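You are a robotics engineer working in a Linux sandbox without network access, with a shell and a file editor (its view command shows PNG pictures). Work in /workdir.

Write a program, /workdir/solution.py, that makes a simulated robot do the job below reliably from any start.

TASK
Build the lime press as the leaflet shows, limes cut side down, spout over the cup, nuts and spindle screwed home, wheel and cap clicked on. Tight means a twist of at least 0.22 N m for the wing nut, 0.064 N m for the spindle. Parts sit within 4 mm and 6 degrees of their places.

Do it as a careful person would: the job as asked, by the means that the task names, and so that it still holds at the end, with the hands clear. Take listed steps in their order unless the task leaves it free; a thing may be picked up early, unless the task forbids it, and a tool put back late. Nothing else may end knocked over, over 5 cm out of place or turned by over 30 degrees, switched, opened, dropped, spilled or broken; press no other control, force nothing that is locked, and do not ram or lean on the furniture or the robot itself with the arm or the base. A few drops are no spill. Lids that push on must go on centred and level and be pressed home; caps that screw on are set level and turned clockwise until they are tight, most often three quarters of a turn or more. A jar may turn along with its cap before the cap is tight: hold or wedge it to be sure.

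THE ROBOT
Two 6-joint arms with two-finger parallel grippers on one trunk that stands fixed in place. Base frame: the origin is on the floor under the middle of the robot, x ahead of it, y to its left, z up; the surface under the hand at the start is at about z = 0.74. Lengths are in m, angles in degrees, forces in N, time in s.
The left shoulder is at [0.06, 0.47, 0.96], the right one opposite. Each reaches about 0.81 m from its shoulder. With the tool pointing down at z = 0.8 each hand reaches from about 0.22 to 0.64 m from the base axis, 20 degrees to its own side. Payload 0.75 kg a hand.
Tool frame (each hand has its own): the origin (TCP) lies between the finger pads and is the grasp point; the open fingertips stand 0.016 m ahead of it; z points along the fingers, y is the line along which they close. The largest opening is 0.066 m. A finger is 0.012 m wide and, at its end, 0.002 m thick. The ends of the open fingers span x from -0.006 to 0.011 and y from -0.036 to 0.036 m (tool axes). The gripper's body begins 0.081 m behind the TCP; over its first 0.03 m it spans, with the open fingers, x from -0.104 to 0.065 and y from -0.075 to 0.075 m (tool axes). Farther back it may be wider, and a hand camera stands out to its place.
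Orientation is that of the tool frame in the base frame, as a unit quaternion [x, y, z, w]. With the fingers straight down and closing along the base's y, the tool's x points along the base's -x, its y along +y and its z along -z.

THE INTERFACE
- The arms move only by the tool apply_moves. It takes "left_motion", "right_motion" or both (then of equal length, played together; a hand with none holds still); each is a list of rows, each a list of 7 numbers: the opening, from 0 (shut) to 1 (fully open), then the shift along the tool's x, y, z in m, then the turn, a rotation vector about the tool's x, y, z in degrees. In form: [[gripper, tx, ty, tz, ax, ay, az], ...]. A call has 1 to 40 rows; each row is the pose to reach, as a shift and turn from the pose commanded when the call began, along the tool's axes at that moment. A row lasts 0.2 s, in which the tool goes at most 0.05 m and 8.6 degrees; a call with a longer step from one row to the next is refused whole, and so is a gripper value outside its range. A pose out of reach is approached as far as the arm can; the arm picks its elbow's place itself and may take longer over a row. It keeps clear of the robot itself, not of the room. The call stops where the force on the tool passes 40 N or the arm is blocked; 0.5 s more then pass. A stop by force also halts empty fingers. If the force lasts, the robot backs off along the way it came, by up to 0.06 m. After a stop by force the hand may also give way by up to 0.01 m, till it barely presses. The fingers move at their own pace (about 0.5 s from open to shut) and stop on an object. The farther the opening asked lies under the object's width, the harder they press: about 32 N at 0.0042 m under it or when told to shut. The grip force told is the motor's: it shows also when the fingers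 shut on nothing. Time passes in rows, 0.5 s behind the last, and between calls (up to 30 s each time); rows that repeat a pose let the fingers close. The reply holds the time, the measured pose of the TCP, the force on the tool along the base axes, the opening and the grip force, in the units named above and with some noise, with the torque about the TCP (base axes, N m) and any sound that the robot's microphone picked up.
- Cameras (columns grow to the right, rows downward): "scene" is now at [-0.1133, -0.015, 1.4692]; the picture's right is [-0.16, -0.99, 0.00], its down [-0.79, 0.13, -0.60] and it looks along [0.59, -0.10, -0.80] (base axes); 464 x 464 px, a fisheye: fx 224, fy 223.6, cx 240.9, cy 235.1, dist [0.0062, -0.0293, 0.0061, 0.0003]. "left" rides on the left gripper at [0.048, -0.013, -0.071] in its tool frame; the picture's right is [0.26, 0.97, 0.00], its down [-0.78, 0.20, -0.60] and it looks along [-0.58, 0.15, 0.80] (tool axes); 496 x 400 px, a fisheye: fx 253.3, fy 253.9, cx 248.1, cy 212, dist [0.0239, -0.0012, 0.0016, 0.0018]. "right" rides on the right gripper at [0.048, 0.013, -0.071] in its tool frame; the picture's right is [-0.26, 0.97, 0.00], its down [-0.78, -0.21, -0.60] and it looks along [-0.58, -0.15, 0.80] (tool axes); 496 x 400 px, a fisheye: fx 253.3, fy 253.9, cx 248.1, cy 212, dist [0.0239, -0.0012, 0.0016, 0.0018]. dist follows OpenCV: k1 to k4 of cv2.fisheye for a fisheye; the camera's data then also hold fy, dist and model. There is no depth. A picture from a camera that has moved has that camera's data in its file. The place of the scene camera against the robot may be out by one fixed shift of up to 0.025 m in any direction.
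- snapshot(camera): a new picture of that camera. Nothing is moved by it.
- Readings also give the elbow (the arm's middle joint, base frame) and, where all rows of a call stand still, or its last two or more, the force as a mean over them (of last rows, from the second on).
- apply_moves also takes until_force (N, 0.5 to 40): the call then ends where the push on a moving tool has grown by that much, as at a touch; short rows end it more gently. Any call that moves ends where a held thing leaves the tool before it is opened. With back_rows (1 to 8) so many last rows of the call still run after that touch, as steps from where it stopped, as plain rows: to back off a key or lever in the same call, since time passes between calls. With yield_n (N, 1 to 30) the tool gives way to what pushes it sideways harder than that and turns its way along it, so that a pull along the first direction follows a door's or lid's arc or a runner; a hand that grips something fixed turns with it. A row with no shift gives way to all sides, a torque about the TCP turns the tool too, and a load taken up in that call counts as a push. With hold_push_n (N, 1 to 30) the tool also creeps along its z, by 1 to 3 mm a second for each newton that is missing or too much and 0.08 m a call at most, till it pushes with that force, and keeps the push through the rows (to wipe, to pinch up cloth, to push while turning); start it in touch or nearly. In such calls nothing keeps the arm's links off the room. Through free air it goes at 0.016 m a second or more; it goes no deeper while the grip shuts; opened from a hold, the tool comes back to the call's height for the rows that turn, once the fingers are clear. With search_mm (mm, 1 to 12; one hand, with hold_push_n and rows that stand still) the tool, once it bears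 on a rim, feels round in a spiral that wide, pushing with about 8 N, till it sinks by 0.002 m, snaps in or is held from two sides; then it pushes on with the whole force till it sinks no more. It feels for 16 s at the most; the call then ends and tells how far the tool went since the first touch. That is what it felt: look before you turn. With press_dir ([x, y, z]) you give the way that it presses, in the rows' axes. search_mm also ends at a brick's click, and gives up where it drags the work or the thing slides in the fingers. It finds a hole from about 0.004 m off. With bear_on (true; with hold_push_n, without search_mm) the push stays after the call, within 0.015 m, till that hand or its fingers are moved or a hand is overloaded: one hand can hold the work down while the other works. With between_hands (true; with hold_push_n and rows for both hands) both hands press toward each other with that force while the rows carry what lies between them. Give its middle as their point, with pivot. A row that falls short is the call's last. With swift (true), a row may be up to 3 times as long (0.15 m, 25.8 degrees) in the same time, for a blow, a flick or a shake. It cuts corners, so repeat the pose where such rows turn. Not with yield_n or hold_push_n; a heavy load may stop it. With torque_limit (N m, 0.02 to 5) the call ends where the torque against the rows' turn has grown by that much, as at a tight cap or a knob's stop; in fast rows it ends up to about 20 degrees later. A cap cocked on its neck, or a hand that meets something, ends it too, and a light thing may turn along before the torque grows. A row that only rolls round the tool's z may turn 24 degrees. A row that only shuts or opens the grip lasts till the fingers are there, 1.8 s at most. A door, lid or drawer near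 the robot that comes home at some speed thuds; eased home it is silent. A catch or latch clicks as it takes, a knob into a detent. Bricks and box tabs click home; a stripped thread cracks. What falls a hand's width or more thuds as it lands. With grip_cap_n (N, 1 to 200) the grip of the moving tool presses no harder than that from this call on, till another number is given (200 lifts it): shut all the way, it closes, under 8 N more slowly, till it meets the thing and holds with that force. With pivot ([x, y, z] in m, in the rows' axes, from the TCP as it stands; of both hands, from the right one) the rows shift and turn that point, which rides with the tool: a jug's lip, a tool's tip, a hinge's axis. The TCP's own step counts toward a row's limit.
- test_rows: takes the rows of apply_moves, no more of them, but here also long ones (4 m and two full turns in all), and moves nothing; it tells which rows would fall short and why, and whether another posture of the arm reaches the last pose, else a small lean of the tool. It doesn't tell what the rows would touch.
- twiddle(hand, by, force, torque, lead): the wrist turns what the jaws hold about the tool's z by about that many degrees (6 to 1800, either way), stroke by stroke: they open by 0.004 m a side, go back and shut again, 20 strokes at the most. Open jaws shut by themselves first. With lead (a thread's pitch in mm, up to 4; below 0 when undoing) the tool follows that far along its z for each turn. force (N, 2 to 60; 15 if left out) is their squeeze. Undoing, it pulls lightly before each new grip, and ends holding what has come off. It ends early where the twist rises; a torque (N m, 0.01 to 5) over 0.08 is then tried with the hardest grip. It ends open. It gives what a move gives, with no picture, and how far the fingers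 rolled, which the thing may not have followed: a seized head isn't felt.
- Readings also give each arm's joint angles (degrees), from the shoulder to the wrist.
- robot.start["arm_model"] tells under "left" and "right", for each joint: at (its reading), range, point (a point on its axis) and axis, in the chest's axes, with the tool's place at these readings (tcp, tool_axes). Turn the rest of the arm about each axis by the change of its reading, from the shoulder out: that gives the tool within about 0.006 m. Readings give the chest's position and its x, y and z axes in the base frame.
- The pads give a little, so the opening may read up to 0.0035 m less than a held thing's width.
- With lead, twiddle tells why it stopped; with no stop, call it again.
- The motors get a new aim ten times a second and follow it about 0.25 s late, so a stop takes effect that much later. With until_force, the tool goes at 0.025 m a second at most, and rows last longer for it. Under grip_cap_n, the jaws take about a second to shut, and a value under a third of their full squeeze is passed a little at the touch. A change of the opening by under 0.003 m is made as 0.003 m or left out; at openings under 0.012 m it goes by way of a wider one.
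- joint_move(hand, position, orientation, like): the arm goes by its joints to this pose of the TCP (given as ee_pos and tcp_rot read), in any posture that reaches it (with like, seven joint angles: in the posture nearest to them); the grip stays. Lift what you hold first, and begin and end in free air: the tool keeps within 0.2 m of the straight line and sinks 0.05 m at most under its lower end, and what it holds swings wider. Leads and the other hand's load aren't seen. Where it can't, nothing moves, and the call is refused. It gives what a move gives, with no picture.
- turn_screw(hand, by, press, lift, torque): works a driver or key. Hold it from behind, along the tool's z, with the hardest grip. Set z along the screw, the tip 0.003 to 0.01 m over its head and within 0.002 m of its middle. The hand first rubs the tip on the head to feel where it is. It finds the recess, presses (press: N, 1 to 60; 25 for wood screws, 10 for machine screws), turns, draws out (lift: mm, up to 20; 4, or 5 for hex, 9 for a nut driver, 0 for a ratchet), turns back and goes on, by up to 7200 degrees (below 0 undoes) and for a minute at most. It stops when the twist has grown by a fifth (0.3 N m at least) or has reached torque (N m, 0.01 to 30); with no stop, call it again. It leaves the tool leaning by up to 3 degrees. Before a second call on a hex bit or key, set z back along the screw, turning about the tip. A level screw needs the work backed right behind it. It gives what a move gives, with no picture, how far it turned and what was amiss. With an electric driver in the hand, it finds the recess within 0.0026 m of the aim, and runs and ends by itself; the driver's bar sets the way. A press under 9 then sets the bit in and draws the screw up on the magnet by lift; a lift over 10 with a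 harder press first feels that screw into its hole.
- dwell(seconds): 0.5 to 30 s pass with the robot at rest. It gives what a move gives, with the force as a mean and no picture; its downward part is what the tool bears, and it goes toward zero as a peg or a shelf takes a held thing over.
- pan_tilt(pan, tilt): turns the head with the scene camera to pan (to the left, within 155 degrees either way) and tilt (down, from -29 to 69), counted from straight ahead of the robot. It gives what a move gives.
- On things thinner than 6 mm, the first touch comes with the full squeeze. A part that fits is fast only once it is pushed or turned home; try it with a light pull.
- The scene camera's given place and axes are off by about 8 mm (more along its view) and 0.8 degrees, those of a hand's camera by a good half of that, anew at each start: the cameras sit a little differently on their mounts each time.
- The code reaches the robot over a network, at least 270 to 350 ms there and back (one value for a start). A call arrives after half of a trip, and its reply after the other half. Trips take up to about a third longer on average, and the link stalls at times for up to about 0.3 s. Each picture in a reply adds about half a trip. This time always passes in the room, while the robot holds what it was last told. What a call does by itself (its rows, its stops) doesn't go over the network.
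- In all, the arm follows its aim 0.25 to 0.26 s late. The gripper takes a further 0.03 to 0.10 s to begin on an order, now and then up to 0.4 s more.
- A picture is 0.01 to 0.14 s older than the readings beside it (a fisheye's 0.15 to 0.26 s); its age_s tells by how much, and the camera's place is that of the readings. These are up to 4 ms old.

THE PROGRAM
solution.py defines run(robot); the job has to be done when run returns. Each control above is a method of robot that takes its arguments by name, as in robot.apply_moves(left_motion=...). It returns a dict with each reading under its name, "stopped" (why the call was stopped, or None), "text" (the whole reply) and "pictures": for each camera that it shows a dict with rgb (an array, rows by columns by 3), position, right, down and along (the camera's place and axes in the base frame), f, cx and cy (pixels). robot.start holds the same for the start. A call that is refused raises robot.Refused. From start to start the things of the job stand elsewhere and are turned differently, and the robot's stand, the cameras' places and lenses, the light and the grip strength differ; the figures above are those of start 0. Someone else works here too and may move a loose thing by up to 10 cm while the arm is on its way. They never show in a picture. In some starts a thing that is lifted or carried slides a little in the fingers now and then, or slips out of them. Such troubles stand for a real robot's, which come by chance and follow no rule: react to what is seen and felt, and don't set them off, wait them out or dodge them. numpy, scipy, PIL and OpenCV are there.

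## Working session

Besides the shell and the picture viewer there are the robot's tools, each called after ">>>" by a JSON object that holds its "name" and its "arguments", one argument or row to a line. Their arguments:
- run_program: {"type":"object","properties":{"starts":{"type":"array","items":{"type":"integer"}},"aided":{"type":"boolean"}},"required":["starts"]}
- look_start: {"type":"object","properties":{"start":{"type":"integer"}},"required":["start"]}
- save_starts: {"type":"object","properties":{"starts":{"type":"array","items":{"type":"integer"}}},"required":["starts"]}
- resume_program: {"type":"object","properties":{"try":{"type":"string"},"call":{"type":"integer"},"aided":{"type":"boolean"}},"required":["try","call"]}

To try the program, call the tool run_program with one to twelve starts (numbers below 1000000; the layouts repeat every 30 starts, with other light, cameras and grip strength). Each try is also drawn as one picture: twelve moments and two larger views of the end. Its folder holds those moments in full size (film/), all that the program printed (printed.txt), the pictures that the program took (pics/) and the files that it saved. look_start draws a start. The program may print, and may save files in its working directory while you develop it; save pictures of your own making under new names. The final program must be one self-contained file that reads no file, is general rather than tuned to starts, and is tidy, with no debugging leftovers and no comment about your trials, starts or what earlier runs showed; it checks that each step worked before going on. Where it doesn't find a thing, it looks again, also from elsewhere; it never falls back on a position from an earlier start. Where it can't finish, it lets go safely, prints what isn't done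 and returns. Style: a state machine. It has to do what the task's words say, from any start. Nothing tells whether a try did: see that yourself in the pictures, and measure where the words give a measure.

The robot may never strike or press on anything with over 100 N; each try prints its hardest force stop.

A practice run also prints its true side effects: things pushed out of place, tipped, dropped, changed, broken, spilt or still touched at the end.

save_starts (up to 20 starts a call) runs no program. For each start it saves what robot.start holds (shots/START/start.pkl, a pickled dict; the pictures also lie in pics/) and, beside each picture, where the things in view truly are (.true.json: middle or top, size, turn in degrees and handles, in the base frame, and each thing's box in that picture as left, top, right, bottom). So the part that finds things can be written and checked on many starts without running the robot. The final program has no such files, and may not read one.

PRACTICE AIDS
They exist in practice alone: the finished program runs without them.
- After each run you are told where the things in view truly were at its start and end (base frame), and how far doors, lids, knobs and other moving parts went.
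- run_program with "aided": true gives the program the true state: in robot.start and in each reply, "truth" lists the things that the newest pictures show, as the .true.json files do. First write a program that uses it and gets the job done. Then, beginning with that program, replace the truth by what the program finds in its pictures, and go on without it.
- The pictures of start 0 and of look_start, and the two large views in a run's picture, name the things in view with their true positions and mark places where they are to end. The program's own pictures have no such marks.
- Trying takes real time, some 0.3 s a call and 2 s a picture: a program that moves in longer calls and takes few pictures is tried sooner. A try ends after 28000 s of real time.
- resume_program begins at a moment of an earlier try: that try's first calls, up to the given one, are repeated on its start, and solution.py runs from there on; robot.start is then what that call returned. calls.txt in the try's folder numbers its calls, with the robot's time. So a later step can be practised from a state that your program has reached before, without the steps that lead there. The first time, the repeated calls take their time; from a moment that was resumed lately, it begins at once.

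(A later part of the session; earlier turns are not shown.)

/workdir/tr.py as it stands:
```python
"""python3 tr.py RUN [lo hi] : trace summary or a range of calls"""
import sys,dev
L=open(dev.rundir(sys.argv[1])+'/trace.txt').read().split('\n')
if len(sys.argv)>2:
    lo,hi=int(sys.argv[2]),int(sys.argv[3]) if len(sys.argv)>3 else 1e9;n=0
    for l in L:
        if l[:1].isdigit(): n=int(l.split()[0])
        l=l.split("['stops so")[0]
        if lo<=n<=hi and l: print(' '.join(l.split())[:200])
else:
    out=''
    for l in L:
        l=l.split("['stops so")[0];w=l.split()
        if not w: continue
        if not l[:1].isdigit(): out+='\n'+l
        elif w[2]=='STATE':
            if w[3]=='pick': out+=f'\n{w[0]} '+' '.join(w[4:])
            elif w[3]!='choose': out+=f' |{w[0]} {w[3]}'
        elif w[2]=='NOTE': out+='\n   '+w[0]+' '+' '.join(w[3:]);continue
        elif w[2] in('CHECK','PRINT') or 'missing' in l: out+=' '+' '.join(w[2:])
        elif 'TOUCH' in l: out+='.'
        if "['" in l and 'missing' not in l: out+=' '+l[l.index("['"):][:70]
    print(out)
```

>>> {"name": "run_program", "arguments": {
  "starts": [137,130,136,83,84,86,119,90,91,92,94]
}}

```text
start 137: the program ran to its end; ended at 2485 s after 1050 calls; force stops 0; side effects: none; picture: runs/048_start137/film.png
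truly, at the start (base frame, m): screw press base middle [0.469, 0.084, 0.837], turned -92.0 degrees; juice cup middle [0.246, 0.039, 0.76], turned 87.0 degrees; pip strainer middle [0.266, 0.256, 0.751], turned 175.0 degrees; juice pan middle [0.476, 0.336, 0.754], turned -93.0 degrees; slotted press ring middle [0.582, 0.543, 0.765], turned 85.0 degrees; brass sieve middle [0.356, 0.537, 0.752], turned 161.0 degrees; lime half middle [0.29, -0.171, 0.761], turned 156.0 degrees; lime half middle [0.235, -0.26, 0.753], turned 49.0 degrees; lime half middle [0.244, -0.393, 0.753], turned -98.0 degrees; press plate middle [0.306, 0.378, 0.759], turned -96.0 degrees; crossbar middle [0.397, -0.168, 0.75], turned -87.0 degrees; brass sleeve middle [0.526, -0.306, 0.773], turned 112.0 degrees; washer middle [0.497, -0.22, 0.757], turned -90.0 degrees; brass sleeve middle [0.62, -0.224, 0.765], turned 131.0 degrees; washer middle [0.497, -0.26, 0.757], turned -90.0 degrees; wing nut middle [0.287, -0.082, 0.748], turned -56.0 degrees
truly, at the end (base frame, m): screw press base middle [0.425, 0.205, 0.837], turned -116.0 degrees; juice cup middle [0.362, 0.236, 0.774], turned 91.0 degrees; pip strainer middle [0.363, 0.235, 0.794], turned 179.0 degrees; juice pan middle [0.45, 0.193, 0.82], turned -115.0 degrees; slotted press ring middle [0.464, 0.187, 0.841], turned 10.0 degrees; press plate middle [0.464, 0.186, 0.865], turned -121.0 degrees; crossbar middle [0.463, 0.187, 0.912], turned -115.0 degrees; washer middle [0.503, 0.272, 0.919], turned -63.0 degrees; washer middle [0.423, 0.102, 0.919], turned -29.0 degrees; wing nut middle [0.503, 0.272, 0.932], turned 39.0 degrees; wing nut middle [0.422, 0.103, 0.932], turned -126.0 degrees; spindle middle [0.463, 0.187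, 0.932], turned 129.0 degrees; hand wheel middle [0.463, 0.187, 0.958], turned 180.0 degrees; end cap middle [0.463, 0.187, 0.976], turned 174.0 degrees; small lime board middle [0.305, -0.253, 0.744], turned -90.0 degrees; parts board middle [0.523, -0.199, 0.757], turned -90.0 degrees
pick: the pan isn't where it should be
pick: the nut isn't gripped
the press is built
clock 2484.9 calls 1050 cpu 312 real 2101 MB 411

start 130: the program ran to its end; ended at 2788 s after 1096 calls; force stops 0; side effects: none; picture: runs/048_start130/film.png
truly, at the start (base frame, m): screw press base middle [0.439, 0.15, 0.837], turned -95.0 degrees; juice cup middle [0.264, 0.207, 0.76], turned 66.0 degrees; pip strainer middle [0.243, 0.314, 0.751], turned -83.0 degrees; juice pan middle [0.537, 0.39, 0.754], turned -90.0 degrees; slotted press ring middle [0.525, 0.552, 0.765], turned -3.0 degrees; brass sieve middle [0.313, 0.57, 0.752], turned -20.0 degrees; lime half middle [0.336, -0.074, 0.758], turned -42.0 degrees; lime half middle [0.231, -0.265, 0.753], turned -54.0 degrees; lime half middle [0.546, -0.343, 0.753], turned -147.0 degrees; press plate middle [0.365, 0.405, 0.759], turned -103.0 degrees; crossbar middle [0.41, -0.125, 0.75], turned -90.0 degrees; brass sleeve middle [0.315, -0.219, 0.773], turned -34.0 degrees; washer middle [0.514, -0.156, 0.757], turned -89.0 degrees; brass sleeve middle [0.453, -0.118, 0.765], turned 77.0 degrees; washer middle [0.514, -0.196, 0.757], turned -89.0 degrees; wing nut middle [0.594, -0.002, 0.756], turned 75.0 degrees
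truly, at the end (base frame, m): screw press base middle [0.413, 0.215, 0.837], turned -121.0 degrees; juice cup middle [0.353, 0.25, 0.774], turned 76.0 degrees; pip strainer middle [0.355, 0.249, 0.794], turned -84.0 degrees; juice pan middle [0.436, 0.201, 0.82], turned -122.0 degrees; slotted press ring middle [0.449, 0.193, 0.841], turned -74.0 degrees; brass sieve middle [0.448, 0.193, 0.828], turned -110.0 degrees; press plate middle [0.45, 0.193, 0.865], turned -118.0 degrees; crossbar middle [0.448, 0.195, 0.912], turned -121.0 degrees; brass sleeve middle [0.4, 0.113, 0.877], turned 6.0 degrees; washer middle [0.496, 0.275, 0.919], turned -68.0 degrees; washer middle [0.401, 0.113, 0.919], turned -38.0 degrees; wing nut middle [0.4, 0.113, 0.932], turned -146.0 degrees; wing nut middle [0.497, 0.274, 0.932], turned -24.0 degrees; spindle middle [0.448, 0.195, 0.932], turned 87.0 degrees; hand wheel middle [0.448, 0.195, 0.958], turned 87.0 degrees; end cap middle [0.448, 0.195, 0.976], turned 61.0 degrees
pick: the nut isn't where it should be
the press is built
clock 2787.5 calls 1096 cpu 376 real 2275 MB 408

start 136: the program ran to its end; ended at 2635 s after 1129 calls; force stops 0; side effects: none; picture: runs/048_start136/film.png
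truly, at the start (base frame, m): screw press base middle [0.433, 0.09, 0.837], turned -90.0 degrees; juice cup middle [0.26, 0.094, 0.76], turned -178.0 degrees; pip strainer middle [0.27, 0.183, 0.751], turned -9.0 degrees; juice pan middle [0.475, 0.301, 0.754], turned -94.0 degrees; slotted press ring middle [0.523, 0.567, 0.765], turned -22.0 degrees; brass sieve middle [0.304, 0.593, 0.752], turned -32.0 degrees; lime half middle [0.328, -0.085, 0.761], turned -156.0 degrees; lime half middle [0.302, -0.204, 0.761], turned -92.0 degrees; lime half middle [0.326, -0.28, 0.758], turned -179.0 degrees; press plate middle [0.306, 0.343, 0.759], turned -87.0 degrees; crossbar middle [0.399, -0.186, 0.75], turned -90.0 degrees; brass sleeve middle [0.621, -0.027, 0.765], turned -5.0 degrees; washer middle [0.497, -0.22, 0.757], turned -90.0 degrees; brass sleeve middle [0.273, -0.318, 0.765], turned -26.0 degrees; washer middle [0.497, -0.26, 0.757], turned -90.0 degrees; wing nut middle [0.342, -0.405, 0.748], turned 62.0 degrees
truly, at the end (base frame, m): screw press base middle [0.429, 0.213, 0.837], turned -129.0 degrees; juice cup middle [0.375, 0.256, 0.774], turned -156.0 degrees; pip strainer middle [0.375, 0.255, 0.794], turned -2.0 degrees; juice pan middle [0.451, 0.196, 0.82], turned -128.0 degrees; slotted press ring middle [0.46, 0.187, 0.841], turned -33.0 degrees; brass sieve middle [0.462, 0.185, 0.828], turned 138.0 degrees; press plate middle [0.462, 0.186, 0.865], turned -95.0 degrees; crossbar middle [0.462, 0.186, 0.912], turned 51.0 degrees; brass sleeve middle [0.521, 0.259, 0.877], turned 113.0 degrees; washer middle [0.521, 0.259, 0.919], turned -44.0 degrees; brass sleeve middle [0.403, 0.113, 0.877], turned -47.0 degrees; washer middle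 [0.403, 0.114, 0.919], turned -32.0 degrees; wing nut middle [0.402, 0.113, 0.932], turned -153.0 degrees; wing nut middle [0.52, 0.26, 0.932], turned 42.0 degrees; spindle middle [0.462, 0.186, 0.932], turned -138.0 degrees; hand wheel middle [0.462, 0.186, 0.958], turned -170.0 degrees
put_down: the spindle isn't where it should be
insert: the sieve has slipped out of the fingers
put_down: the washer has slipped out of the fingers
put_down: the nut has slipped out of the fingers
the press is built
clock 2635.2 calls 1129 cpu 296 real 2112 MB 416

start 83: the program ran to its end; ended at 2421 s after 995 calls; force stops 0; side effects: none; picture: runs/048_start83/film.png
truly, at the start (base frame, m): screw press base middle [0.453, -0.016, 0.837], turned -89.0 degrees; juice cup middle [0.283, -0.02, 0.76], turned -121.0 degrees; pip strainer middle [0.289, 0.065, 0.751], turned 107.0 degrees; juice pan middle [0.496, 0.217, 0.754], turned -77.0 degrees; slotted press ring middle [0.521, 0.441, 0.765], turned -85.0 degrees; brass sieve middle [0.348, 0.4, 0.752], turned 164.0 degrees; lime half middle [0.276, -0.502, 0.753], turned 57.0 degrees; lime half middle [0.267, -0.105, 0.753], turned -123.0 degrees; lime half middle [0.237, -0.377, 0.753], turned 65.0 degrees; press plate middle [0.315, 0.24, 0.759], turned -83.0 degrees; crossbar middle [0.374, -0.284, 0.75], turned -92.0 degrees; brass sleeve middle [0.586, -0.342, 0.773], turned -120.0 degrees; washer middle [0.504, -0.318, 0.757], turned -90.0 degrees; brass sleeve middle [0.502, -0.398, 0.773], turned -134.0 degrees; washer middle [0.503, -0.358, 0.757], turned -90.0 degrees; wing nut middle [0.557, -0.477, 0.748], turned 171.0 degrees
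truly, at the end (base frame, m): screw press base middle [0.422, 0.21, 0.837], turned -113.0 degrees; juice cup middle [0.359, 0.237, 0.774], turned -99.0 degrees; pip strainer middle [0.358, 0.235, 0.794], turned 128.0 degrees; juice pan middle [0.448, 0.198, 0.82], turned -113.0 degrees; slotted press ring middle [0.462, 0.192, 0.841], turned -138.0 degrees; brass sieve middle [0.462, 0.193, 0.828], turned 111.0 degrees; lime half middle [0.465, 0.162, 0.833], turned 57.0 degrees; press plate middle [0.462, 0.191, 0.865], turned -77.0 degrees; crossbar middle [0.462, 0.193, 0.912], turned -113.0 degrees; brass sleeve middle [0.498, 0.279, 0.877], turned 43.0 degrees; washer middle [0.498, 0.28, 0.919], turned -47.0 degrees; brass sleeve middle [0.425, 0.106, 0.877], turned -134.0 degrees; washer middle [0.425, 0.107, 0.919], turned -7.0 degrees; wing nut middle [0.425, 0.107, 0.932], turned -124.0 degrees; wing nut middle [0.498, 0.28, 0.932], turned 59.0 degrees; spindle middle [0.462, 0.193, 0.932], turned 63.0 degrees
the press is built
clock 2421.3 calls 995 cpu 288 real 2011 MB 417

start 84: the program ran to its end; ended at 2984 s after 1163 calls; force stops 0; side effects: none; picture: runs/048_start84/film.png
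truly, at the start (base frame, m): screw press base middle [0.453, -0.016, 0.837], turned -97.0 degrees; juice cup middle [0.294, -0.205, 0.76], turned 163.0 degrees; pip strainer middle [0.273, -0.045, 0.751], turned -23.0 degrees; juice pan middle [0.492, 0.207, 0.754], turned -91.0 degrees; slotted press ring middle [0.494, 0.447, 0.765], turned 156.0 degrees; brass sieve middle [0.324, 0.381, 0.752], turned -106.0 degrees; lime half middle [0.402, -0.442, 0.753], turned 10.0 degrees; lime half middle [0.253, -0.347, 0.76], turned -176.0 degrees; lime half middle [0.656, -0.395, 0.753], turned -116.0 degrees; press plate middle [0.263, 0.196, 0.759], turned 114.0 degrees; crossbar middle [0.399, -0.275, 0.75], turned -81.0 degrees; brass sleeve middle [0.276, -0.493, 0.748], turned -7.0 degrees; washer middle [0.497, -0.32, 0.757], turned -90.0 degrees; brass sleeve middle [0.5, -0.176, 0.773], turned -174.0 degrees; washer middle [0.497, -0.36, 0.757], turned -90.0 degrees; wing nut middle [0.542, -0.355, 0.756], turned -77.0 degrees
truly, at the end (base frame, m): screw press base middle [0.389, 0.206, 0.837], turned -109.0 degrees; juice cup middle [0.324, 0.229, 0.774], turned -158.0 degrees; pip strainer middle [0.324, 0.227, 0.794], turned 33.0 degrees; juice pan middle [0.415, 0.198, 0.82], turned -108.0 degrees; slotted press ring middle [0.429, 0.192, 0.841], turned 109.0 degrees; brass sieve middle [0.428, 0.193, 0.828], turned -156.0 degrees; press plate middle [0.429, 0.192, 0.865], turned 139.0 degrees; crossbar middle [0.428, 0.192, 0.912], turned -109.0 degrees; washer middle [0.459, 0.282, 0.919], turned -86.0 degrees; washer middle [0.398, 0.103, 0.919], turned -69.0 degrees; wing nut middle [0.398, 0.104, 0.932], turned -130.0 degrees; wing nut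 middle [0.459, 0.282, 0.932], turned 170.0 degrees; spindle middle [0.428, 0.192, 0.932], turned 135.0 degrees; hand wheel middle [0.428, 0.192, 0.958], turned 74.0 degrees; end cap middle [0.428, 0.192, 0.976], turned -76.0 degrees; small lime board middle [0.291, -0.361, 0.744], turned -96.0 degrees
pick: the nut lies otherwise than it seemed
pick: the spindle isn't where it should be
pick: the spindle isn't where it should be
pick: the spindle has slipped out of the fingers
the press is built
clock 2984.1 calls 1163 cpu 356 real 2259 MB 416

start 86: the program ran to its end; ended at 2636 s after 1139 calls; force stops 0; side effects: none; picture: runs/048_start86/film.png
truly, at the start (base frame, m): screw press base middle [0.533, -0.01, 0.837], turned -90.0 degrees; juice cup middle [0.362, -0.157, 0.76], turned 145.0 degrees; pip strainer middle [0.371, -0.017, 0.751], turned -109.0 degrees; juice pan middle [0.627, 0.201, 0.754], turned -86.0 degrees; slotted press ring middle [0.674, 0.42, 0.765], turned -93.0 degrees; brass sieve middle [0.509, 0.384, 0.752], turned 107.0 degrees; lime half middle [0.449, -0.283, 0.759], turned 10.0 degrees; lime half middle [0.443, -0.174, 0.753], turned 132.0 degrees; lime half middle [0.325, -0.361, 0.753], turned -119.0 degrees; press plate middle [0.419, 0.226, 0.759], turned 20.0 degrees; crossbar middle [0.51, -0.275, 0.75], turned -90.0 degrees; brass sleeve middle [0.416, -0.487, 0.765], turned -112.0 degrees; washer middle [0.606, -0.307, 0.757], turned -88.0 degrees; brass sleeve middle [0.54, -0.487, 0.765], turned 30.0 degrees; washer middle [0.607, -0.347, 0.757], turned -88.0 degrees; wing nut middle [0.491, -0.496, 0.748], turned -56.0 degrees
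truly, at the end (base frame, m): screw press base middle [0.406, 0.207, 0.837], turned -113.0 degrees; juice cup middle [0.342, 0.233, 0.774], turned -25.0 degrees; pip strainer middle [0.342, 0.231, 0.794], turned -79.0 degrees; juice pan middle [0.432, 0.196, 0.82], turned -112.0 degrees; slotted press ring middle [0.444, 0.19, 0.841], turned -68.0 degrees; brass sieve middle [0.444, 0.19, 0.828], turned 53.0 degrees; lime half middle [0.448, 0.16, 0.833], turned -12.0 degrees; press plate middle [0.447, 0.19, 0.865], turned 13.0 degrees; crossbar middle [0.445, 0.19, 0.912], turned -113.0 degrees; brass sleeve middle [0.408, 0.104, 0.877], turned -135.0 degrees; washer middle [0.481, 0.277, 0.919], turned -107.0 degrees; brass sleeve middle [0.481, 0.277, 0.877], turned 61.0 degrees; washer middle [0.409, 0.104, 0.919], turned -131.0 degrees; wing nut middle [0.408, 0.104, 0.932], turned 53.0 degrees; wing nut middle [0.48, 0.277, 0.932], turned 59.0 degrees; spindle middle [0.445, 0.19, 0.932], turned 133.0 degrees
insert: the cup doesn't go in
pick: the wheel isn't where it should be
the press is built
clock 2635.4 calls 1139 cpu 284 real 2056 MB 451

start 119: the program ran to its end; ended at 2538 s after 1042 calls; force stops 0; side effects: none; picture: runs/048_start119/film.png
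truly, at the start (base frame, m): screw press base middle [0.447, 0.102, 0.837], turned -90.0 degrees; juice cup middle [0.269, 0.055, 0.76], turned -59.0 degrees; pip strainer middle [0.273, 0.208, 0.751], turned -49.0 degrees; juice pan middle [0.486, 0.357, 0.754], turned -10.0 degrees; slotted press ring middle [0.609, 0.605, 0.765], turned -4.0 degrees; brass sieve middle [0.337, 0.591, 0.752], turned -89.0 degrees; lime half middle [0.546, -0.402, 0.753], turned -140.0 degrees; lime half middle [0.217, -0.282, 0.753], turned 72.0 degrees; lime half middle [0.258, -0.407, 0.753], turned -167.0 degrees; press plate middle [0.305, 0.345, 0.759], turned -58.0 degrees; crossbar middle [0.431, -0.238, 0.75], turned 89.0 degrees; brass sleeve middle [0.621, -0.182, 0.765], turned 44.0 degrees; washer middle [0.497, -0.22, 0.757], turned -90.0 degrees; brass sleeve middle [0.614, -0.221, 0.748], turned -88.0 degrees; washer middle [0.497, -0.26, 0.757], turned -90.0 degrees; wing nut middle [0.299, -0.212, 0.756], turned 52.0 degrees
truly, at the end (base frame, m): screw press base middle [0.424, 0.204, 0.837], turned -125.0 degrees; juice cup middle [0.368, 0.243, 0.774], turned -34.0 degrees; pip strainer middle [0.368, 0.243, 0.794], turned -39.0 degrees; juice pan middle [0.446, 0.188, 0.82], turned -125.0 degrees; slotted press ring middle [0.458, 0.18, 0.841], turned -69.0 degrees; brass sieve middle [0.459, 0.18, 0.828], turned 162.0 degrees; lime half middle [0.455, 0.15, 0.833], turned -70.0 degrees; press plate middle [0.458, 0.18, 0.865], turned -64.0 degrees; crossbar middle [0.459, 0.181, 0.912], turned 55.0 degrees; brass sleeve middle [0.512, 0.258, 0.877], turned 48.0 degrees; washer middle [0.512, 0.257, 0.919], turned -44.0 degrees; brass sleeve middle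 [0.405, 0.103, 0.877], turned 93.0 degrees; washer middle [0.405, 0.104, 0.919], turned -72.0 degrees; wing nut middle [0.513, 0.257, 0.932], turned 32.0 degrees; wing nut middle [0.405, 0.103, 0.932], turned -148.0 degrees; spindle middle [0.459, 0.181, 0.932], turned -116.0 degrees
the press is built
clock 2538.1 calls 1042 cpu 300 real 2057 MB 395

start 90: the program ran to its end; ended at 2423 s after 1023 calls; force stops 0; side effects: none; picture: runs/048_start90/film.png
truly, at the start (base frame, m): screw press base middle [0.397, 0.083, 0.837], turned -88.0 degrees; juice cup middle [0.22, -0.076, 0.76], turned 32.0 degrees; pip strainer middle [0.262, 0.252, 0.751], turned -103.0 degrees; juice pan middle [0.433, 0.302, 0.754], turned -85.0 degrees; slotted press ring middle [0.464, 0.468, 0.765], turned 86.0 degrees; brass sieve middle [0.311, 0.543, 0.752], turned -69.0 degrees; lime half middle [0.226, 0.108, 0.753], turned 24.0 degrees; lime half middle [0.223, -0.21, 0.761], turned 65.0 degrees; lime half middle [0.446, -0.39, 0.753], turned 23.0 degrees; press plate middle [0.237, 0.391, 0.759], turned -97.0 degrees; crossbar middle [0.365, -0.211, 0.75], turned -90.0 degrees; brass sleeve middle [0.54, 0.011, 0.765], turned 100.0 degrees; washer middle [0.447, -0.22, 0.757], turned -90.0 degrees; brass sleeve middle [0.316, -0.175, 0.765], turned 30.0 degrees; washer middle [0.447, -0.26, 0.757], turned -90.0 degrees; wing nut middle [0.369, -0.455, 0.748], turned -150.0 degrees
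truly, at the end (base frame, m): screw press base middle [0.426, 0.212, 0.837], turned -124.0 degrees; juice cup middle [0.368, 0.25, 0.774], turned 0.0 degrees; pip strainer middle [0.369, 0.25, 0.794], turned -106.0 degrees; juice pan middle [0.448, 0.197, 0.82], turned -123.0 degrees; slotted press ring middle [0.461, 0.189, 0.841], turned 21.0 degrees; brass sieve middle [0.461, 0.188, 0.828], turned -162.0 degrees; lime half middle [0.459, 0.159, 0.833], turned 123.0 degrees; press plate middle [0.462, 0.189, 0.865], turned -99.0 degrees; crossbar middle [0.462, 0.189, 0.912], turned -124.0 degrees; washer middle [0.513, 0.267, 0.919], turned -53.0 degrees; washer middle [0.41, 0.111, 0.919], turned -56.0 degrees; wing nut middle [0.409, 0.111, 0.932], turned -131.0 degrees; wing nut middle [0.513, 0.268, 0.932], turned -133.0 degrees; spindle middle [0.462, 0.189, 0.932], turned 155.0 degrees; hand wheel middle [0.462, 0.189, 0.958], turned 30.0 degrees; end cap middle [0.462, 0.189, 0.976], turned -33.0 degrees
pick: the nut lies otherwise than it seemed
the press is built
clock 2423.2 calls 1023 cpu 289 real 1973 MB 423

start 91: the program ran to its end; ended at 2551 s after 1046 calls; force stops 0; side effects: none; picture: runs/048_start91/film.png
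truly, at the start (base frame, m): screw press base middle [0.436, -0.009, 0.837], turned -94.0 degrees; juice cup middle [0.253, -0.038, 0.76], turned -22.0 degrees; pip strainer middle [0.268, 0.084, 0.751], turned -160.0 degrees; juice pan middle [0.481, 0.216, 0.754], turned -91.0 degrees; slotted press ring middle [0.632, 0.4, 0.765], turned -65.0 degrees; brass sieve middle [0.393, 0.457, 0.752], turned 61.0 degrees; lime half middle [0.29, -0.527, 0.753], turned -19.0 degrees; lime half middle [0.244, -0.332, 0.757], turned 13.0 degrees; lime half middle [0.404, -0.497, 0.753], turned 62.0 degrees; press plate middle [0.291, 0.249, 0.759], turned -120.0 degrees; crossbar middle [0.384, -0.291, 0.75], turned -83.0 degrees; brass sleeve middle [0.584, -0.033, 0.765], turned 145.0 degrees; washer middle [0.497, -0.32, 0.757], turned -90.0 degrees; brass sleeve middle [0.576, -0.237, 0.773], turned -76.0 degrees; washer middle [0.497, -0.36, 0.757], turned -90.0 degrees; wing nut middle [0.444, -0.332, 0.748], turned -83.0 degrees
truly, at the end (base frame, m): screw press base middle [0.401, 0.209, 0.837], turned -118.0 degrees; juice cup middle [0.339, 0.241, 0.774], turned 29.0 degrees; pip strainer middle [0.339, 0.242, 0.794], turned -153.0 degrees; juice pan middle [0.426, 0.197, 0.82], turned -118.0 degrees; slotted press ring middle [0.439, 0.19, 0.841], turned -93.0 degrees; brass sieve middle [0.439, 0.189, 0.828], turned -11.0 degrees; lime half middle [0.44, 0.159, 0.833], turned 128.0 degrees; press plate middle [0.439, 0.19, 0.865], turned -123.0 degrees; crossbar middle [0.438, 0.19, 0.912], turned -118.0 degrees; brass sleeve middle [0.483, 0.272, 0.877], turned 129.0 degrees; washer middle [0.482, 0.273, 0.919], turned -112.0 degrees; brass sleeve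 middle [0.393, 0.107, 0.877], turned -50.0 degrees; washer middle [0.393, 0.107, 0.919], turned -10.0 degrees; wing nut middle [0.393, 0.107, 0.932], turned 54.0 degrees; wing nut middle [0.482, 0.272, 0.932], turned -130.0 degrees; spindle middle [0.438, 0.19, 0.932], turned -153.0 degrees
put_down: the right hand has met something
put_down: the washer has slipped out of the fingers
pick: the nut lies otherwise than it seemed
the press is built
clock 2550.6 calls 1046 cpu 313 real 2087 MB 401

start 92: the program ran to its end; ended at 2690 s after 1139 calls; force stops 0; side effects: none; picture: runs/048_start92/film.png
truly, at the start (base frame, m): screw press base middle [0.52, 0.08, 0.837], turned -86.0 degrees; juice cup middle [0.308, 0.012, 0.76], turned -81.0 degrees; pip strainer middle [0.338, 0.208, 0.751], turned 26.0 degrees; juice pan middle [0.565, 0.305, 0.754], turned -91.0 degrees; slotted press ring middle [0.683, 0.474, 0.765], turned -68.0 degrees; brass sieve middle [0.427, 0.514, 0.752], turned 55.0 degrees; lime half middle [0.372, -0.39, 0.753], turned 163.0 degrees; lime half middle [0.386, -0.184, 0.761], turned -140.0 degrees; lime half middle [0.292, -0.324, 0.753], turned -98.0 degrees; press plate middle [0.382, 0.352, 0.759], turned -82.0 degrees; crossbar middle [0.48, -0.326, 0.75], turned 91.0 degrees; brass sleeve middle [0.464, -0.098, 0.765], turned -164.0 degrees; washer middle [0.547, -0.22, 0.757], turned -90.0 degrees; brass sleeve middle [0.613, -0.241, 0.773], turned -54.0 degrees; washer middle [0.547, -0.26, 0.757], turned -90.0 degrees; wing nut middle [0.342, -0.074, 0.748], turned 80.0 degrees
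truly, at the end (base frame, m): screw press base middle [0.372, 0.216, 0.837], turned -100.0 degrees; juice cup middle [0.304, 0.228, 0.774], turned -64.0 degrees; pip strainer middle [0.304, 0.227, 0.794], turned 66.0 degrees; juice pan middle [0.4, 0.212, 0.82], turned -99.0 degrees; slotted press ring middle [0.414, 0.209, 0.841], turned -53.0 degrees; press plate middle [0.413, 0.21, 0.865], turned -104.0 degrees; crossbar middle [0.413, 0.21, 0.912], turned 80.0 degrees; brass sleeve middle [0.429, 0.302, 0.877], turned -121.0 degrees; washer middle [0.429, 0.302, 0.919], turned -55.0 degrees; brass sleeve middle [0.397, 0.117, 0.877], turned -20.0 degrees; washer middle [0.397, 0.117, 0.919], turned 9.0 degrees; wing nut middle [0.43, 0.302, 0.932], turned -110.0 degrees; wing nut middle [0.398, 0.117, 0.932], turned -124.0 degrees; spindle middle [0.413, 0.21, 0.932], turned -124.0 degrees; hand wheel middle [0.413, 0.21, 0.958], turned 151.0 degrees; end cap middle [0.413, 0.21, 0.976], turned 37.0 degrees
pick: the lime isn't where it should be
pick: the crossbar has slipped out of the fingers
put_down: the spindle isn't where it should be
the press is built
clock 2690.1 calls 1139 cpu 293 real 2103 MB 402

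start 94: the program ran to its end; ended at 2593 s after 1049 calls; force stops 0; side effects: none; picture: runs/048_start94/film.png
truly, at the start (base frame, m): screw press base middle [0.478, -0.066, 0.837], turned 2.0 degrees; juice cup middle [0.39, -0.237, 0.76], turned -125.0 degrees; pip strainer middle [0.363, 0.095, 0.751], turned 97.0 degrees; juice pan middle [0.533, 0.16, 0.754], turned -98.0 degrees; slotted press ring middle [0.557, 0.347, 0.765], turned -176.0 degrees; brass sieve middle [0.393, 0.39, 0.752], turned -139.0 degrees; lime half middle [0.361, -0.573, 0.753], turned -97.0 degrees; lime half middle [0.663, -0.565, 0.753], turned 40.0 degrees; lime half middle [0.531, -0.572, 0.753], turned -114.0 degrees; press plate middle [0.36, 0.202, 0.759], turned -90.0 degrees; crossbar middle [0.485, -0.319, 0.75], turned -88.0 degrees; brass sleeve middle [0.43, -0.37, 0.765], turned 11.0 degrees; washer middle [0.547, -0.37, 0.757], turned -90.0 degrees; washer middle [0.547, -0.41, 0.757], turned -90.0 degrees; wing nut middle [0.447, -0.47, 0.748], turned 179.0 degrees; wing nut middle [0.304, -0.207, 0.748], turned 142.0 degrees
truly, at the end (base frame, m): screw press base middle [0.409, 0.157, 0.837], turned 25.0 degrees; juice cup middle [0.439, 0.094, 0.774], turned -84.0 degrees; pip strainer middle [0.44, 0.092, 0.794], turned 93.0 degrees; juice pan middle [0.396, 0.182, 0.82], turned 25.0 degrees; slotted press ring middle [0.39, 0.195, 0.841], turned 161.0 degrees; press plate middle [0.391, 0.195, 0.865], turned -79.0 degrees; crossbar middle [0.391, 0.194, 0.912], turned 25.0 degrees; brass sleeve middle [0.476, 0.235, 0.877], turned 50.0 degrees; washer middle [0.306, 0.155, 0.919], turned -84.0 degrees; brass sleeve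 middle [0.306, 0.155, 0.877], turned -132.0 degrees; washer middle [0.476, 0.235, 0.919], turned -12.0 degrees; wing nut middle [0.476, 0.235, 0.932], turned -180.0 degrees; wing nut middle [0.306, 0.155, 0.932], turned 1.0 degrees; spindle middle [0.391, 0.194, 0.932], turned -133.0 degrees; hand wheel middle [0.391, 0.194, 0.958], turned 55.0 degrees; end cap middle [0.391, 0.194, 0.976], turned 84.0 degrees
the press is built
clock 2592.5 calls 1049 cpu 306 real 2077 MB 440
```

```bash
cd /workdir; for s in 137 130 136 83 84 86 119 90 91 92 94; do echo -n "$s snaps: "; python3 tr.py 048.$s | grep -E "(wheel|cap) seat" | grep -o "heard: [a-z]*\|CHECK [a-z]* \[[^]]*\]" | tr '\n' ' '; echo; done; python3 tr.py 048.137 | sed -n 17,30p | cut -c1-260; python3 tr.py 048.130 | grep nut | cut -c1-260
```

```text
137 snaps: heard: snap CHECK wheel [ 0.6 -0.5 0.3] heard: snap CHECK cap [-0.2 -0.8 1.7] 
130 snaps: heard: snap CHECK wheel [-0.9 0.1 0.4] heard: snap CHECK cap [-1.3 -0. 1.4] 
136 snaps: heard: snap CHECK wheel [1. 0.8 0.1] heard: snap CHECK cap [ 0.1 -0.2 1.8] 
83 snaps: heard: snap CHECK wheel [0.8 0.2 0.5] heard: snap CHECK cap [0.4 0.1 0.6] 
84 snaps: heard: snap CHECK wheel [-0.3 -0. 0.4] heard: snap CHECK cap [-1. 0.6 2.3] 
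86 snaps: CHECK wheel [0.7 0.5 0.4] heard: snap CHECK cap [-0.2 0.4 2. ] 
119 snaps: heard: snap CHECK wheel [0.1 0.6 0.3] heard: snap CHECK cap [0. 0.5 0.3] 
90 snaps: heard: snap CHECK wheel [0.6 0.5 0.6] heard: snap CHECK cap [0.4 0.6 0.7] 
91 snaps: heard: snap CHECK wheel [-0.5 0.2 0.3] heard: snap CHECK cap [-0.8 0.1 0.1] 
92 snaps: heard: snap CHECK wheel [-1. 0.4 0.3] heard: snap CHECK cap [-2. -0.1 1.6] 
94 snaps: heard: snap CHECK wheel [0.8 0.8 0.4] heard: snap CHECK cap [0.2 0.9 2. ] 
444 right sleeve stage w18 lean0. |454 put_down.
461 left sleeve seat w18 lean0. |472 insert.. |487 check CHECK sleeve [-0.7 -0.2 -0.1] [ 0. -0.1 -0. ] True
491 right spindle stage w14 lean90. |501 put_down.
508 right crossbar stage w30 lean0. |517 put_down.
524 left crossbar seat w30 lean0. |534 insert.. |547 check CHECK crossbar [-0.4 0.9 -0.1] [-0.1 -0. 0.2] True
551 right washer stage w21 lean0. |562 put_down.
569 left washer seat w21 lean0. |579 insert.. |590 check CHECK washer [-0. -0.2 -0.1] [ 0. -0. -0.] True
594 right washer stage w21 lean0. |604 put_down.
611 left washer seat w21 lean0. |622 insert.. |635 check CHECK washer [-0.2 0.1 -0. ] [-0. 0.1 -0. ] True
639 right nut stage w39 lean90. |649 put_down.
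656 right nut stage w10 lean50. |666 put_down.
673 left nut seat w17 lean0. |683 insert... |694 screw |739 check CHECK nut [0. 0.2 0.3] [ 0. 0.2 -24.4] True
744 right nut stage w39 lean46. ['stopped in row 1 (right hand): the held thing left the tool; the com PRINT pick: the nut isn't gripped |753 recover |755 search |760 locate [('pan', np.float64(0.33))] missing []
760 right nut stage w10 lean56. |770 put_down.
 |0 survey |38 locate [('leaflet', np.float64(0.32)), ('rack', np.float64(0.32)), ('pan', np.float64(0.31)), ('nut', np.float64(0.31))] missing ['spindle', 'nut'] |46 search |71 locate [('leaflet', np.float64(0.32)), ('rack', np.float64(0.32)), ('pan', np.floa
610 left nut stage w39 lean55. |619 put_down.
627 left nut seat w17 lean0. |636 insert.. |648 screw |700 check CHECK nut [-0.1 0.1 0.4] [ -0.3 0.1 -84.6] True |705 search |733 locate [('leaflet', np.float64(0.32)), ('rack', np.float64(0.32)), ('spindle', np.float64(0.24))] missing ['nut'] |738 search |763
767 right nut stage w34 lean119 PRINT pick: the nut isn't where it should be |772 recover |773 search |779 locate [('leaflet', np.float64(0.32)), ('rack', np.float64(0.32)), ('spindle', np.float64(0.24))] missing ['nut'] |784 search |795 locate [('leaflet', np
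795 right nut stage w34 lean114. |806 put_down.
813 right nut stage w10 lean50. |823 put_down.
830 left nut seat w17 lean0. |840 insert... |852 screw |904 check CHECK nut [ 0.9 0.5 -0.3] [ -0. -0.1 -24.4] True |909 centre
```

View /workdir/runs/048_start136/film.png

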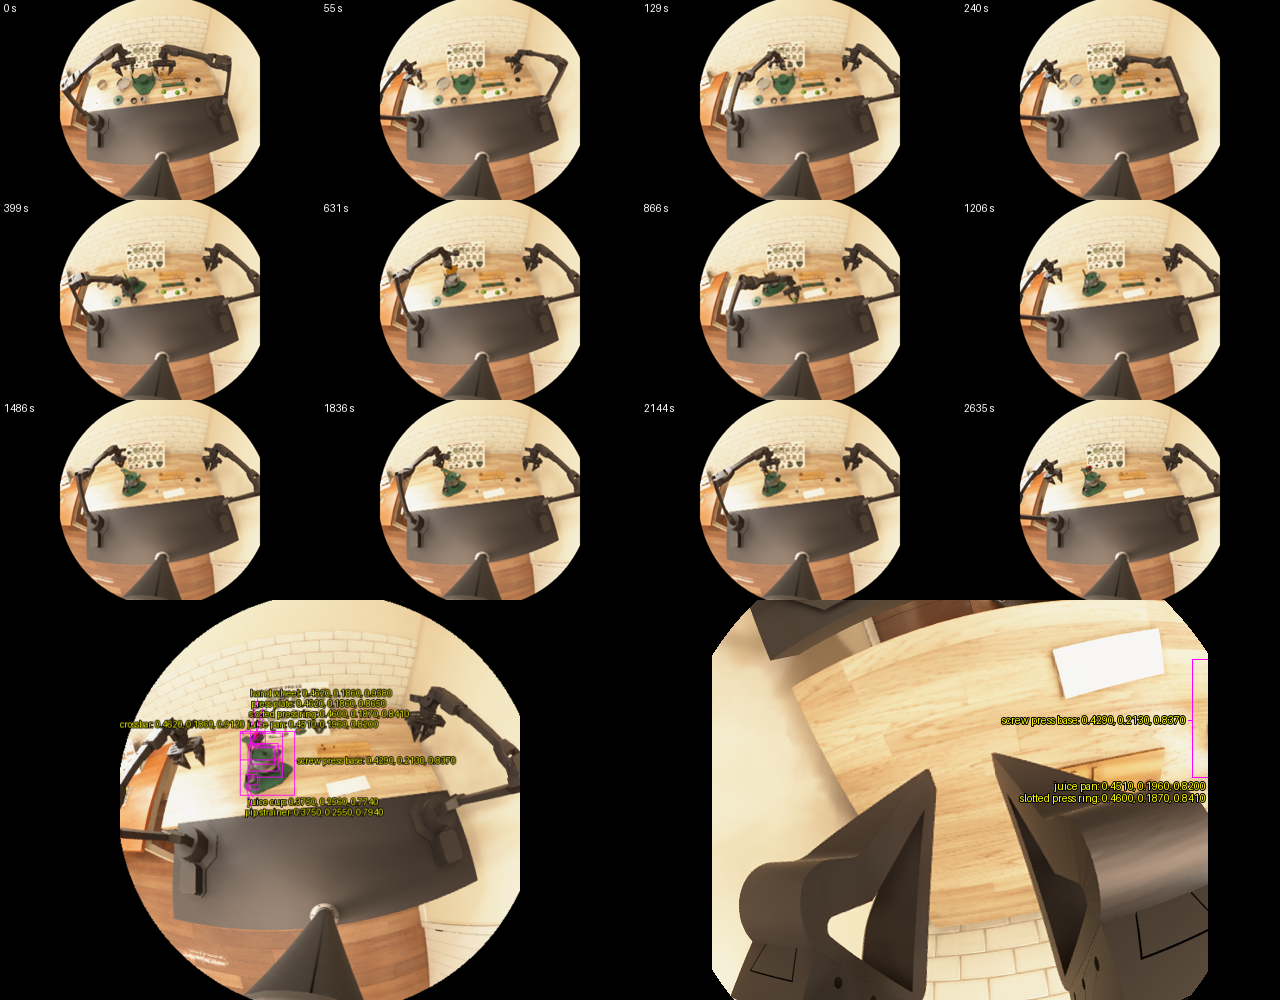

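```bash
cd /workdir; python3 tr.py 048.86 | grep -E "wheel|cup" | cut -c1-500; python3 tr.py 048.130 | grep -E "locate|spindle" | sed -E "s/np.float64//g; s/\('(leaflet|rack|pan)', \([0-9.]+\)\),? ?//g" | cut -c1-900; python3 tr.py 048.84 | grep -E "spindle" | sed -E "s/np.float64//g; s/\('(leaflet|rack|pan)', \([0-9.]+\)\),? ?//g" | cut -c1-600
```

```text
96 left cup seat w50 lean30. |105 insert............ PRINT insert: the cup doesn't go in |189 recover |190 put_down.
197 left cup seat w50 lean0. |206 insert. |216 check CHECK cup [ 0.5 -0. 0.7] [-0.6 -0.9 -0. ] True
1025 right wheel stage w56 lean30 PRINT pick: the wheel isn't where it should be |1030 recover |1031 search |1035 locate [('lime', np.float64(0.33))] missing []
1035 right wheel stage w56 lean30. |1045 put_down.
1053 left wheel seat w56 lean10. |1064 insert.. |1077 click......... |1089 check CHECK wheel [0.7 0.5 0.4] [ 0.1 -0. 0. ] True
 |0 survey |38 locate [('nut', (0.31))] missing ['spindle', 'nut'] |46 search |71 locate [('nut', (0.31))] missing ['spindle', 'nut'] |80 drag
627 left nut seat w17 lean0. |636 insert.. |648 screw |700 check CHECK nut [-0.1 0.1 0.4] [ -0.3 0.1 -84.6] True |705 search |733 locate [('spindle', (0.24))] missing ['nut'] |738 search |763 locate [('spindle', (0.24))] missing []
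767 right nut stage w34 lean119 PRINT pick: the nut isn't where it should be |772 recover |773 search |779 locate [('spindle', (0.24))] missing ['nut'] |784 search |795 locate [('spindle', (0.24)), ('nut', (0.31))] missing []
913 right spindle stage w28 lean70. |924 put_down.
932 left spindle seat w28 lean40. |943 insert....... |959 regrip. |969 screw |994 check CHECK spindle [-0.1 0.2 -1. ] [ -1.5 0.7 -169.1] True
 |0 survey |38 locate [('spindle', (0.33))] missing []
836 right spindle stage w28 lean90 PRINT pick: the spindle isn't where it should be |841 recover |842 search |846 locate [] missing ['spindle'] |850 search |858 locate [] missing ['spindle'] |862 search |891 locate [('spindle', (0.22))] missing []
896 right spindle stage w28 lean70 PRINT pick: the spindle isn't where it should be |900 recover |901 search |905 locate [] missing ['spindle'] |909 search |917 locate [] missing ['spindle'] |921 search |950 locate [('spindle', (0.3))] missing []
950 right spindle stage w28 lean90. |960 put_down.
967 left spindle seat w28 lean40. ['stopped in row 4 (left hand): the held thing left the tool; the comm PRINT pick: the spindle has slipped out of the fingers |977 recover |979 search |986 locate [('spindle', (0.28))] missing []
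986 left spindle seat w28 lean46. |996 insert........ |1014 regrip. |1024 screw |1050 check CHECK spindle [-1.5 -0.1 -0.1] [ -1.6 0.4 -130.9] True
```

```bash
cd /workdir; python3 tr.py 048.86 1077 1090 | cut -c1-200; python3 tr.py 048.86 105 135 | cut -c1-170
```

```text
1077 2509s/1976 l 5 TOUCH [439.9 185.9 966.4] err [-0.7 0. -2.4] [-0.1 0.1 0.1] F [ 1.2 -1.6 12.7] op55.0
1077 2509s/1976 STATE click left wheel seat w56 lean10
1078 2511s/1977 l 1 TOUCH [440.2 185.7 965.9] err [-0.6 0. -3. ] [-0. -0.1 0. ] F [-3.9 2.4 7.5] op55.0
1079 2512s/1979 l 3 TOUCH [440.2 185.7 962.9] err [-1.2 -0. -5.9] [-0. -0.5 0.3] F [-5.5 3.6 12.3] op55.0
1080 2514s/1981 l 3 TOUCH [440.2 185.7 959.9] err [-1.7 0.1 -8.7] [-0. -0.5 0.3] F [-3.4 2.2 16.4] op55.0
1081 2516s/1983 l 3 TOUCH [440.2 185.7 956.9] err [ -2.2 -0. -11.5] [-0. -0.9 0.3] F [-3.3 3.7 18.3] op55.0
1082 2517s/1985 l 3 TOUCH [440.2 185.7 953.9] err [ -2.8 0.2 -14. ] [-0. -1.2 0.2] F [-4.8 3.9 22.1] op55.0
1083 2519s/1987 l 3 TOUCH [440.2 185.7 950.9] err [ -3.9 0.1 -16. ] [-0.1 -1.4 0.3] F [-6.2 5.2 21.7] op55.0
1084 2520s/1990 l 3 TOUCH [440.2 185.7 947.9] err [ -4.8 0.1 -17.4] [-0.1 -1.7 0.1] F [-5.2 2.9 22.4] op55.0
1085 2522s/1992 l 3 TOUCH [440.2 185.7 944.9] err [ -5.7 0.2 -19.1] [-0.1 -1.9 0.1] F [-5.3 5.2 23.4] op55.0
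1086 2524s/1994 l 3 TOUCH [440.2 185.7 941.9] err [ -6.3 0.2 -20.6] [-0.1 -2.2 0.1] F [-5.3 5.5 24.9] op55.0
1088 2527s/1997 l open 62.8 -> 62.9 sq0 moved [-0.4 0.3 -0.2]
1089 2529s/1998 l 4 [442. 184.5 998. ] err [ 0.9 0. -0.2] [ 0. 0.1 -0. ] F [ 0.4 -0.6 -4.1] op62.9
1089 2529s/1998 STATE check left wheel seat w56 lean10
1090 2530s/1998 l open 66.0 -> 66.0 sq0 moved [-0.2 0.1 -0.8]
105 300s/529 l 4 [ 350.8 -153.2 806.8] err [-8.9 0.5 8. ] [-0.3 -1.3 0.1] F [ 2.3 -3.3 -5.8] op50.4
105 300s/529 STATE insert left cup seat w50 lean30
107 311s/534 l 41 [356.7 212.1 826.9] err [0. 0.9 0.3] [ 0. 0.3 -0.2] F [ 1.4 -1.3 1.8] op50.4
108 311s/535 fit HELD cup [108] 0.49 [ 0.8 0.1 -1.2] [-0.2 0.3 -0.1] 0.1s
108 311s/536 fit base [108] 0.45 [-1. -0.1 -1.1] [-0.4 -0.3 0.2] 0.2s
109 314s/537 l 6 [341.2 225.1 806.3] err [0.2 0.9 0.4] [-0. 0. -0.2] F [ 1.9 -0.6 2.1] op50.4
110 314s/538 fit HELD cup [110] 0.40 [ 0.7 -0.4 -1.8] [-1.1 1.5 -0.7] 0.1s
110 314s/538 fit base [108, 110] 0.42 [ 0.2 0.1 -0.2] [-0. -0.1 0.2] 0.3s
111 317s/539 l 2 [341.3 226.6 802.6] err [-0.2 -0.6 0.9] [-0.2 0.3 -0.1] F [ 8.1 -7.2 -4.7] op50.4
112 318s/540 l 2 [341.3 226.6 799.6] err [0.3 0.1 1.4] [0.1 0.1 0.2] F [-1.5 2.1 2.2] op50.4
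113 319s/540 l 1 [341.3 226.6 799.6] err [1. 0.2 0.6] [ 0.1 0.4 -0.2] F [-2.2 2.9 -3.3] op50.4
114 320s/541 l 1 [341.3 226.6 799.6] err [ 0.2 0.2 -0.2] [0. 0.1 0.2] F [-0.7 0.1 -4.9] op50.4
115 322s/541 l 4 TOUCH [341.3 226.6 792.1] err [ 0.4 -0.8 -3.4] [-0.2 -0.4 -0. ] F [-0.7 -0.5 9.2] op50.4
116 322s/542 fit HELD cup [116] 0.40 [ 0.8 -0.1 -1.4] [-0.9 3.9 -0.5] 0.1s
117 325s/543 l 2 [340.6 226.7 806.7] err [0.3 0.2 0.4] [-0.1 0.2 -0.3] F [ 7.1 -5.4 -4.2] op50.2
118 325s/544 fit HELD cup [118] 0.41 [ 0.8 0.1 -1.5] [-0.6 4.4 -0.4] 0.1s
118 325s/545 fit base [108, 118] 0.42 [-0. -0. 0.1] [-0. -0. 0.1] 0.4s
119 327s/546 l 2 [340.3 226.6 803.1] err [-0.6 0.5 -1.3] [ 0. -0.2 -0.1] F [ 5.5 -3.2 -2.1] op50.2
120 329s/547 l 3 [340.3 226.6 800.1] err [1.1 0.6 1.8] [-0. 0.3 0. ] F [-0.9 1.9 2. ] op50.2
121 330s/547 l 2 [340.3 226.6 800.1] err [-0.4 0.2 0.7] [-0.1 -0.1 -0.2] F [-0.3 0.3 -4.7] op50.2
122 332s/548 l 4 TOUCH [340.3 226.6 792.6] err [-0.5 -0.8 -3.5] [ 0.2 -0.6 -0. ] F [-5. 5.1 6.1] op50.2
123 332s/549 fit HELD cup [123] 0.39 [ 1.7 -0.2 -1.1] [-1.2 7.1 -0.7] 0.1s
124 335s/550 l 2 [340.7 227. 806.8] err [-0.3 -0.4 0. ] [ 0. -0.2 0. ] F [ 7.7 -6.1 -4.5] op50.2
125 335s/551 fit HELD cup [125] 0.39 [ 1.8 -0.1 -1.2] [-1.2 7.3 -0.7] 0.1s
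125 335s/551 fit HELD cup [125] 0.49 [ 0.9 0. -1.1] [ 0.5 -0.7 0.2] 0.1s
125 335s/553 fit base [108, 125] 0.42 [-0.1 0.1 0. ] [-0. -0. -0.] 0.4s
126 338s/554 l 3 [340.5 226.9 802.1] err [0.8 0.7 0.3] [ 0.3 0. -0. ] F [-5.8 5.1 1.1] op50.2
127 339s/554 l 2 [340.5 226.9 799.1] err [-0.5 0.7 -0.1] [ 0.3 0.3 -0. ] F [-5.2 4.3 1.9] op50.2
128 341s/555 l 4 TOUCH [340.5 226.9 791.6] err [ 0.3 -0.5 -4.1] [-0. -0.2 -0.1] F [ 1.5 -1.4 11.6] op50.2
129 341s/556 fit HELD cup [129] 0.31 [ 0.4 -0.3 -0. ] [0.3 0.1 0.2] 0.1s
129 341s/557 fit HELD cup [129] 0.50 [ 0.5 -0.1 0. ] [ 0.1 1.3 -0. ] 0.1s
130 343s/557 l 2 [341.1 226.4 805.3] err [-0.5 0.2 -0.5] [-0.2 -0.2 0.2] F [ 7.5 -5.7 -3.1] op50.2
131 343s/559 fit HELD cup [131] 0.34 [0.7 0. 1. ] [1. 5.7 0.5] 0.1s
131 343s/559 fit HELD cup [131] 0.52 [ 0. 0. -0.] [0.1 0.1 0. ] 0.1s
131 343s/561 fit base [108, 131] 0.43 [ 0. -0.1 -0. ] [-0. -0. 0.] 0.4s
132 346s/561 l 3 [341.8 225.9 801.5] err [0.7 0.2 1.5] [-0.1 0.2 -0. ] F [-3.4 3. 1. ] op50.2
133 348s/562 l 2 [341.8 225.9 798.5] err [ 0.2 -0. -0.4] [-0. -0.1 -0. ] F [-4.7 2.8 2.3] op50.2
134 350s/563 l 4 TOUCH [341.8 225.9 791. ] err [ 1.4 -0.6 -4.4] [ 0. -0.1 -0.1] F [-6.4 5.3 12.1] op50.2
135 350s/564 fit HELD cup [135] 0.49 [ 3.1 0.2 -0.3] [-0.6 8.8 -0.3] 0.1s
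135 350s/564 fit HELD cup [135] 0.52 [ 0.4 -0. 0.1] [ 0.1 1.5 -0. ] 0.0s
```

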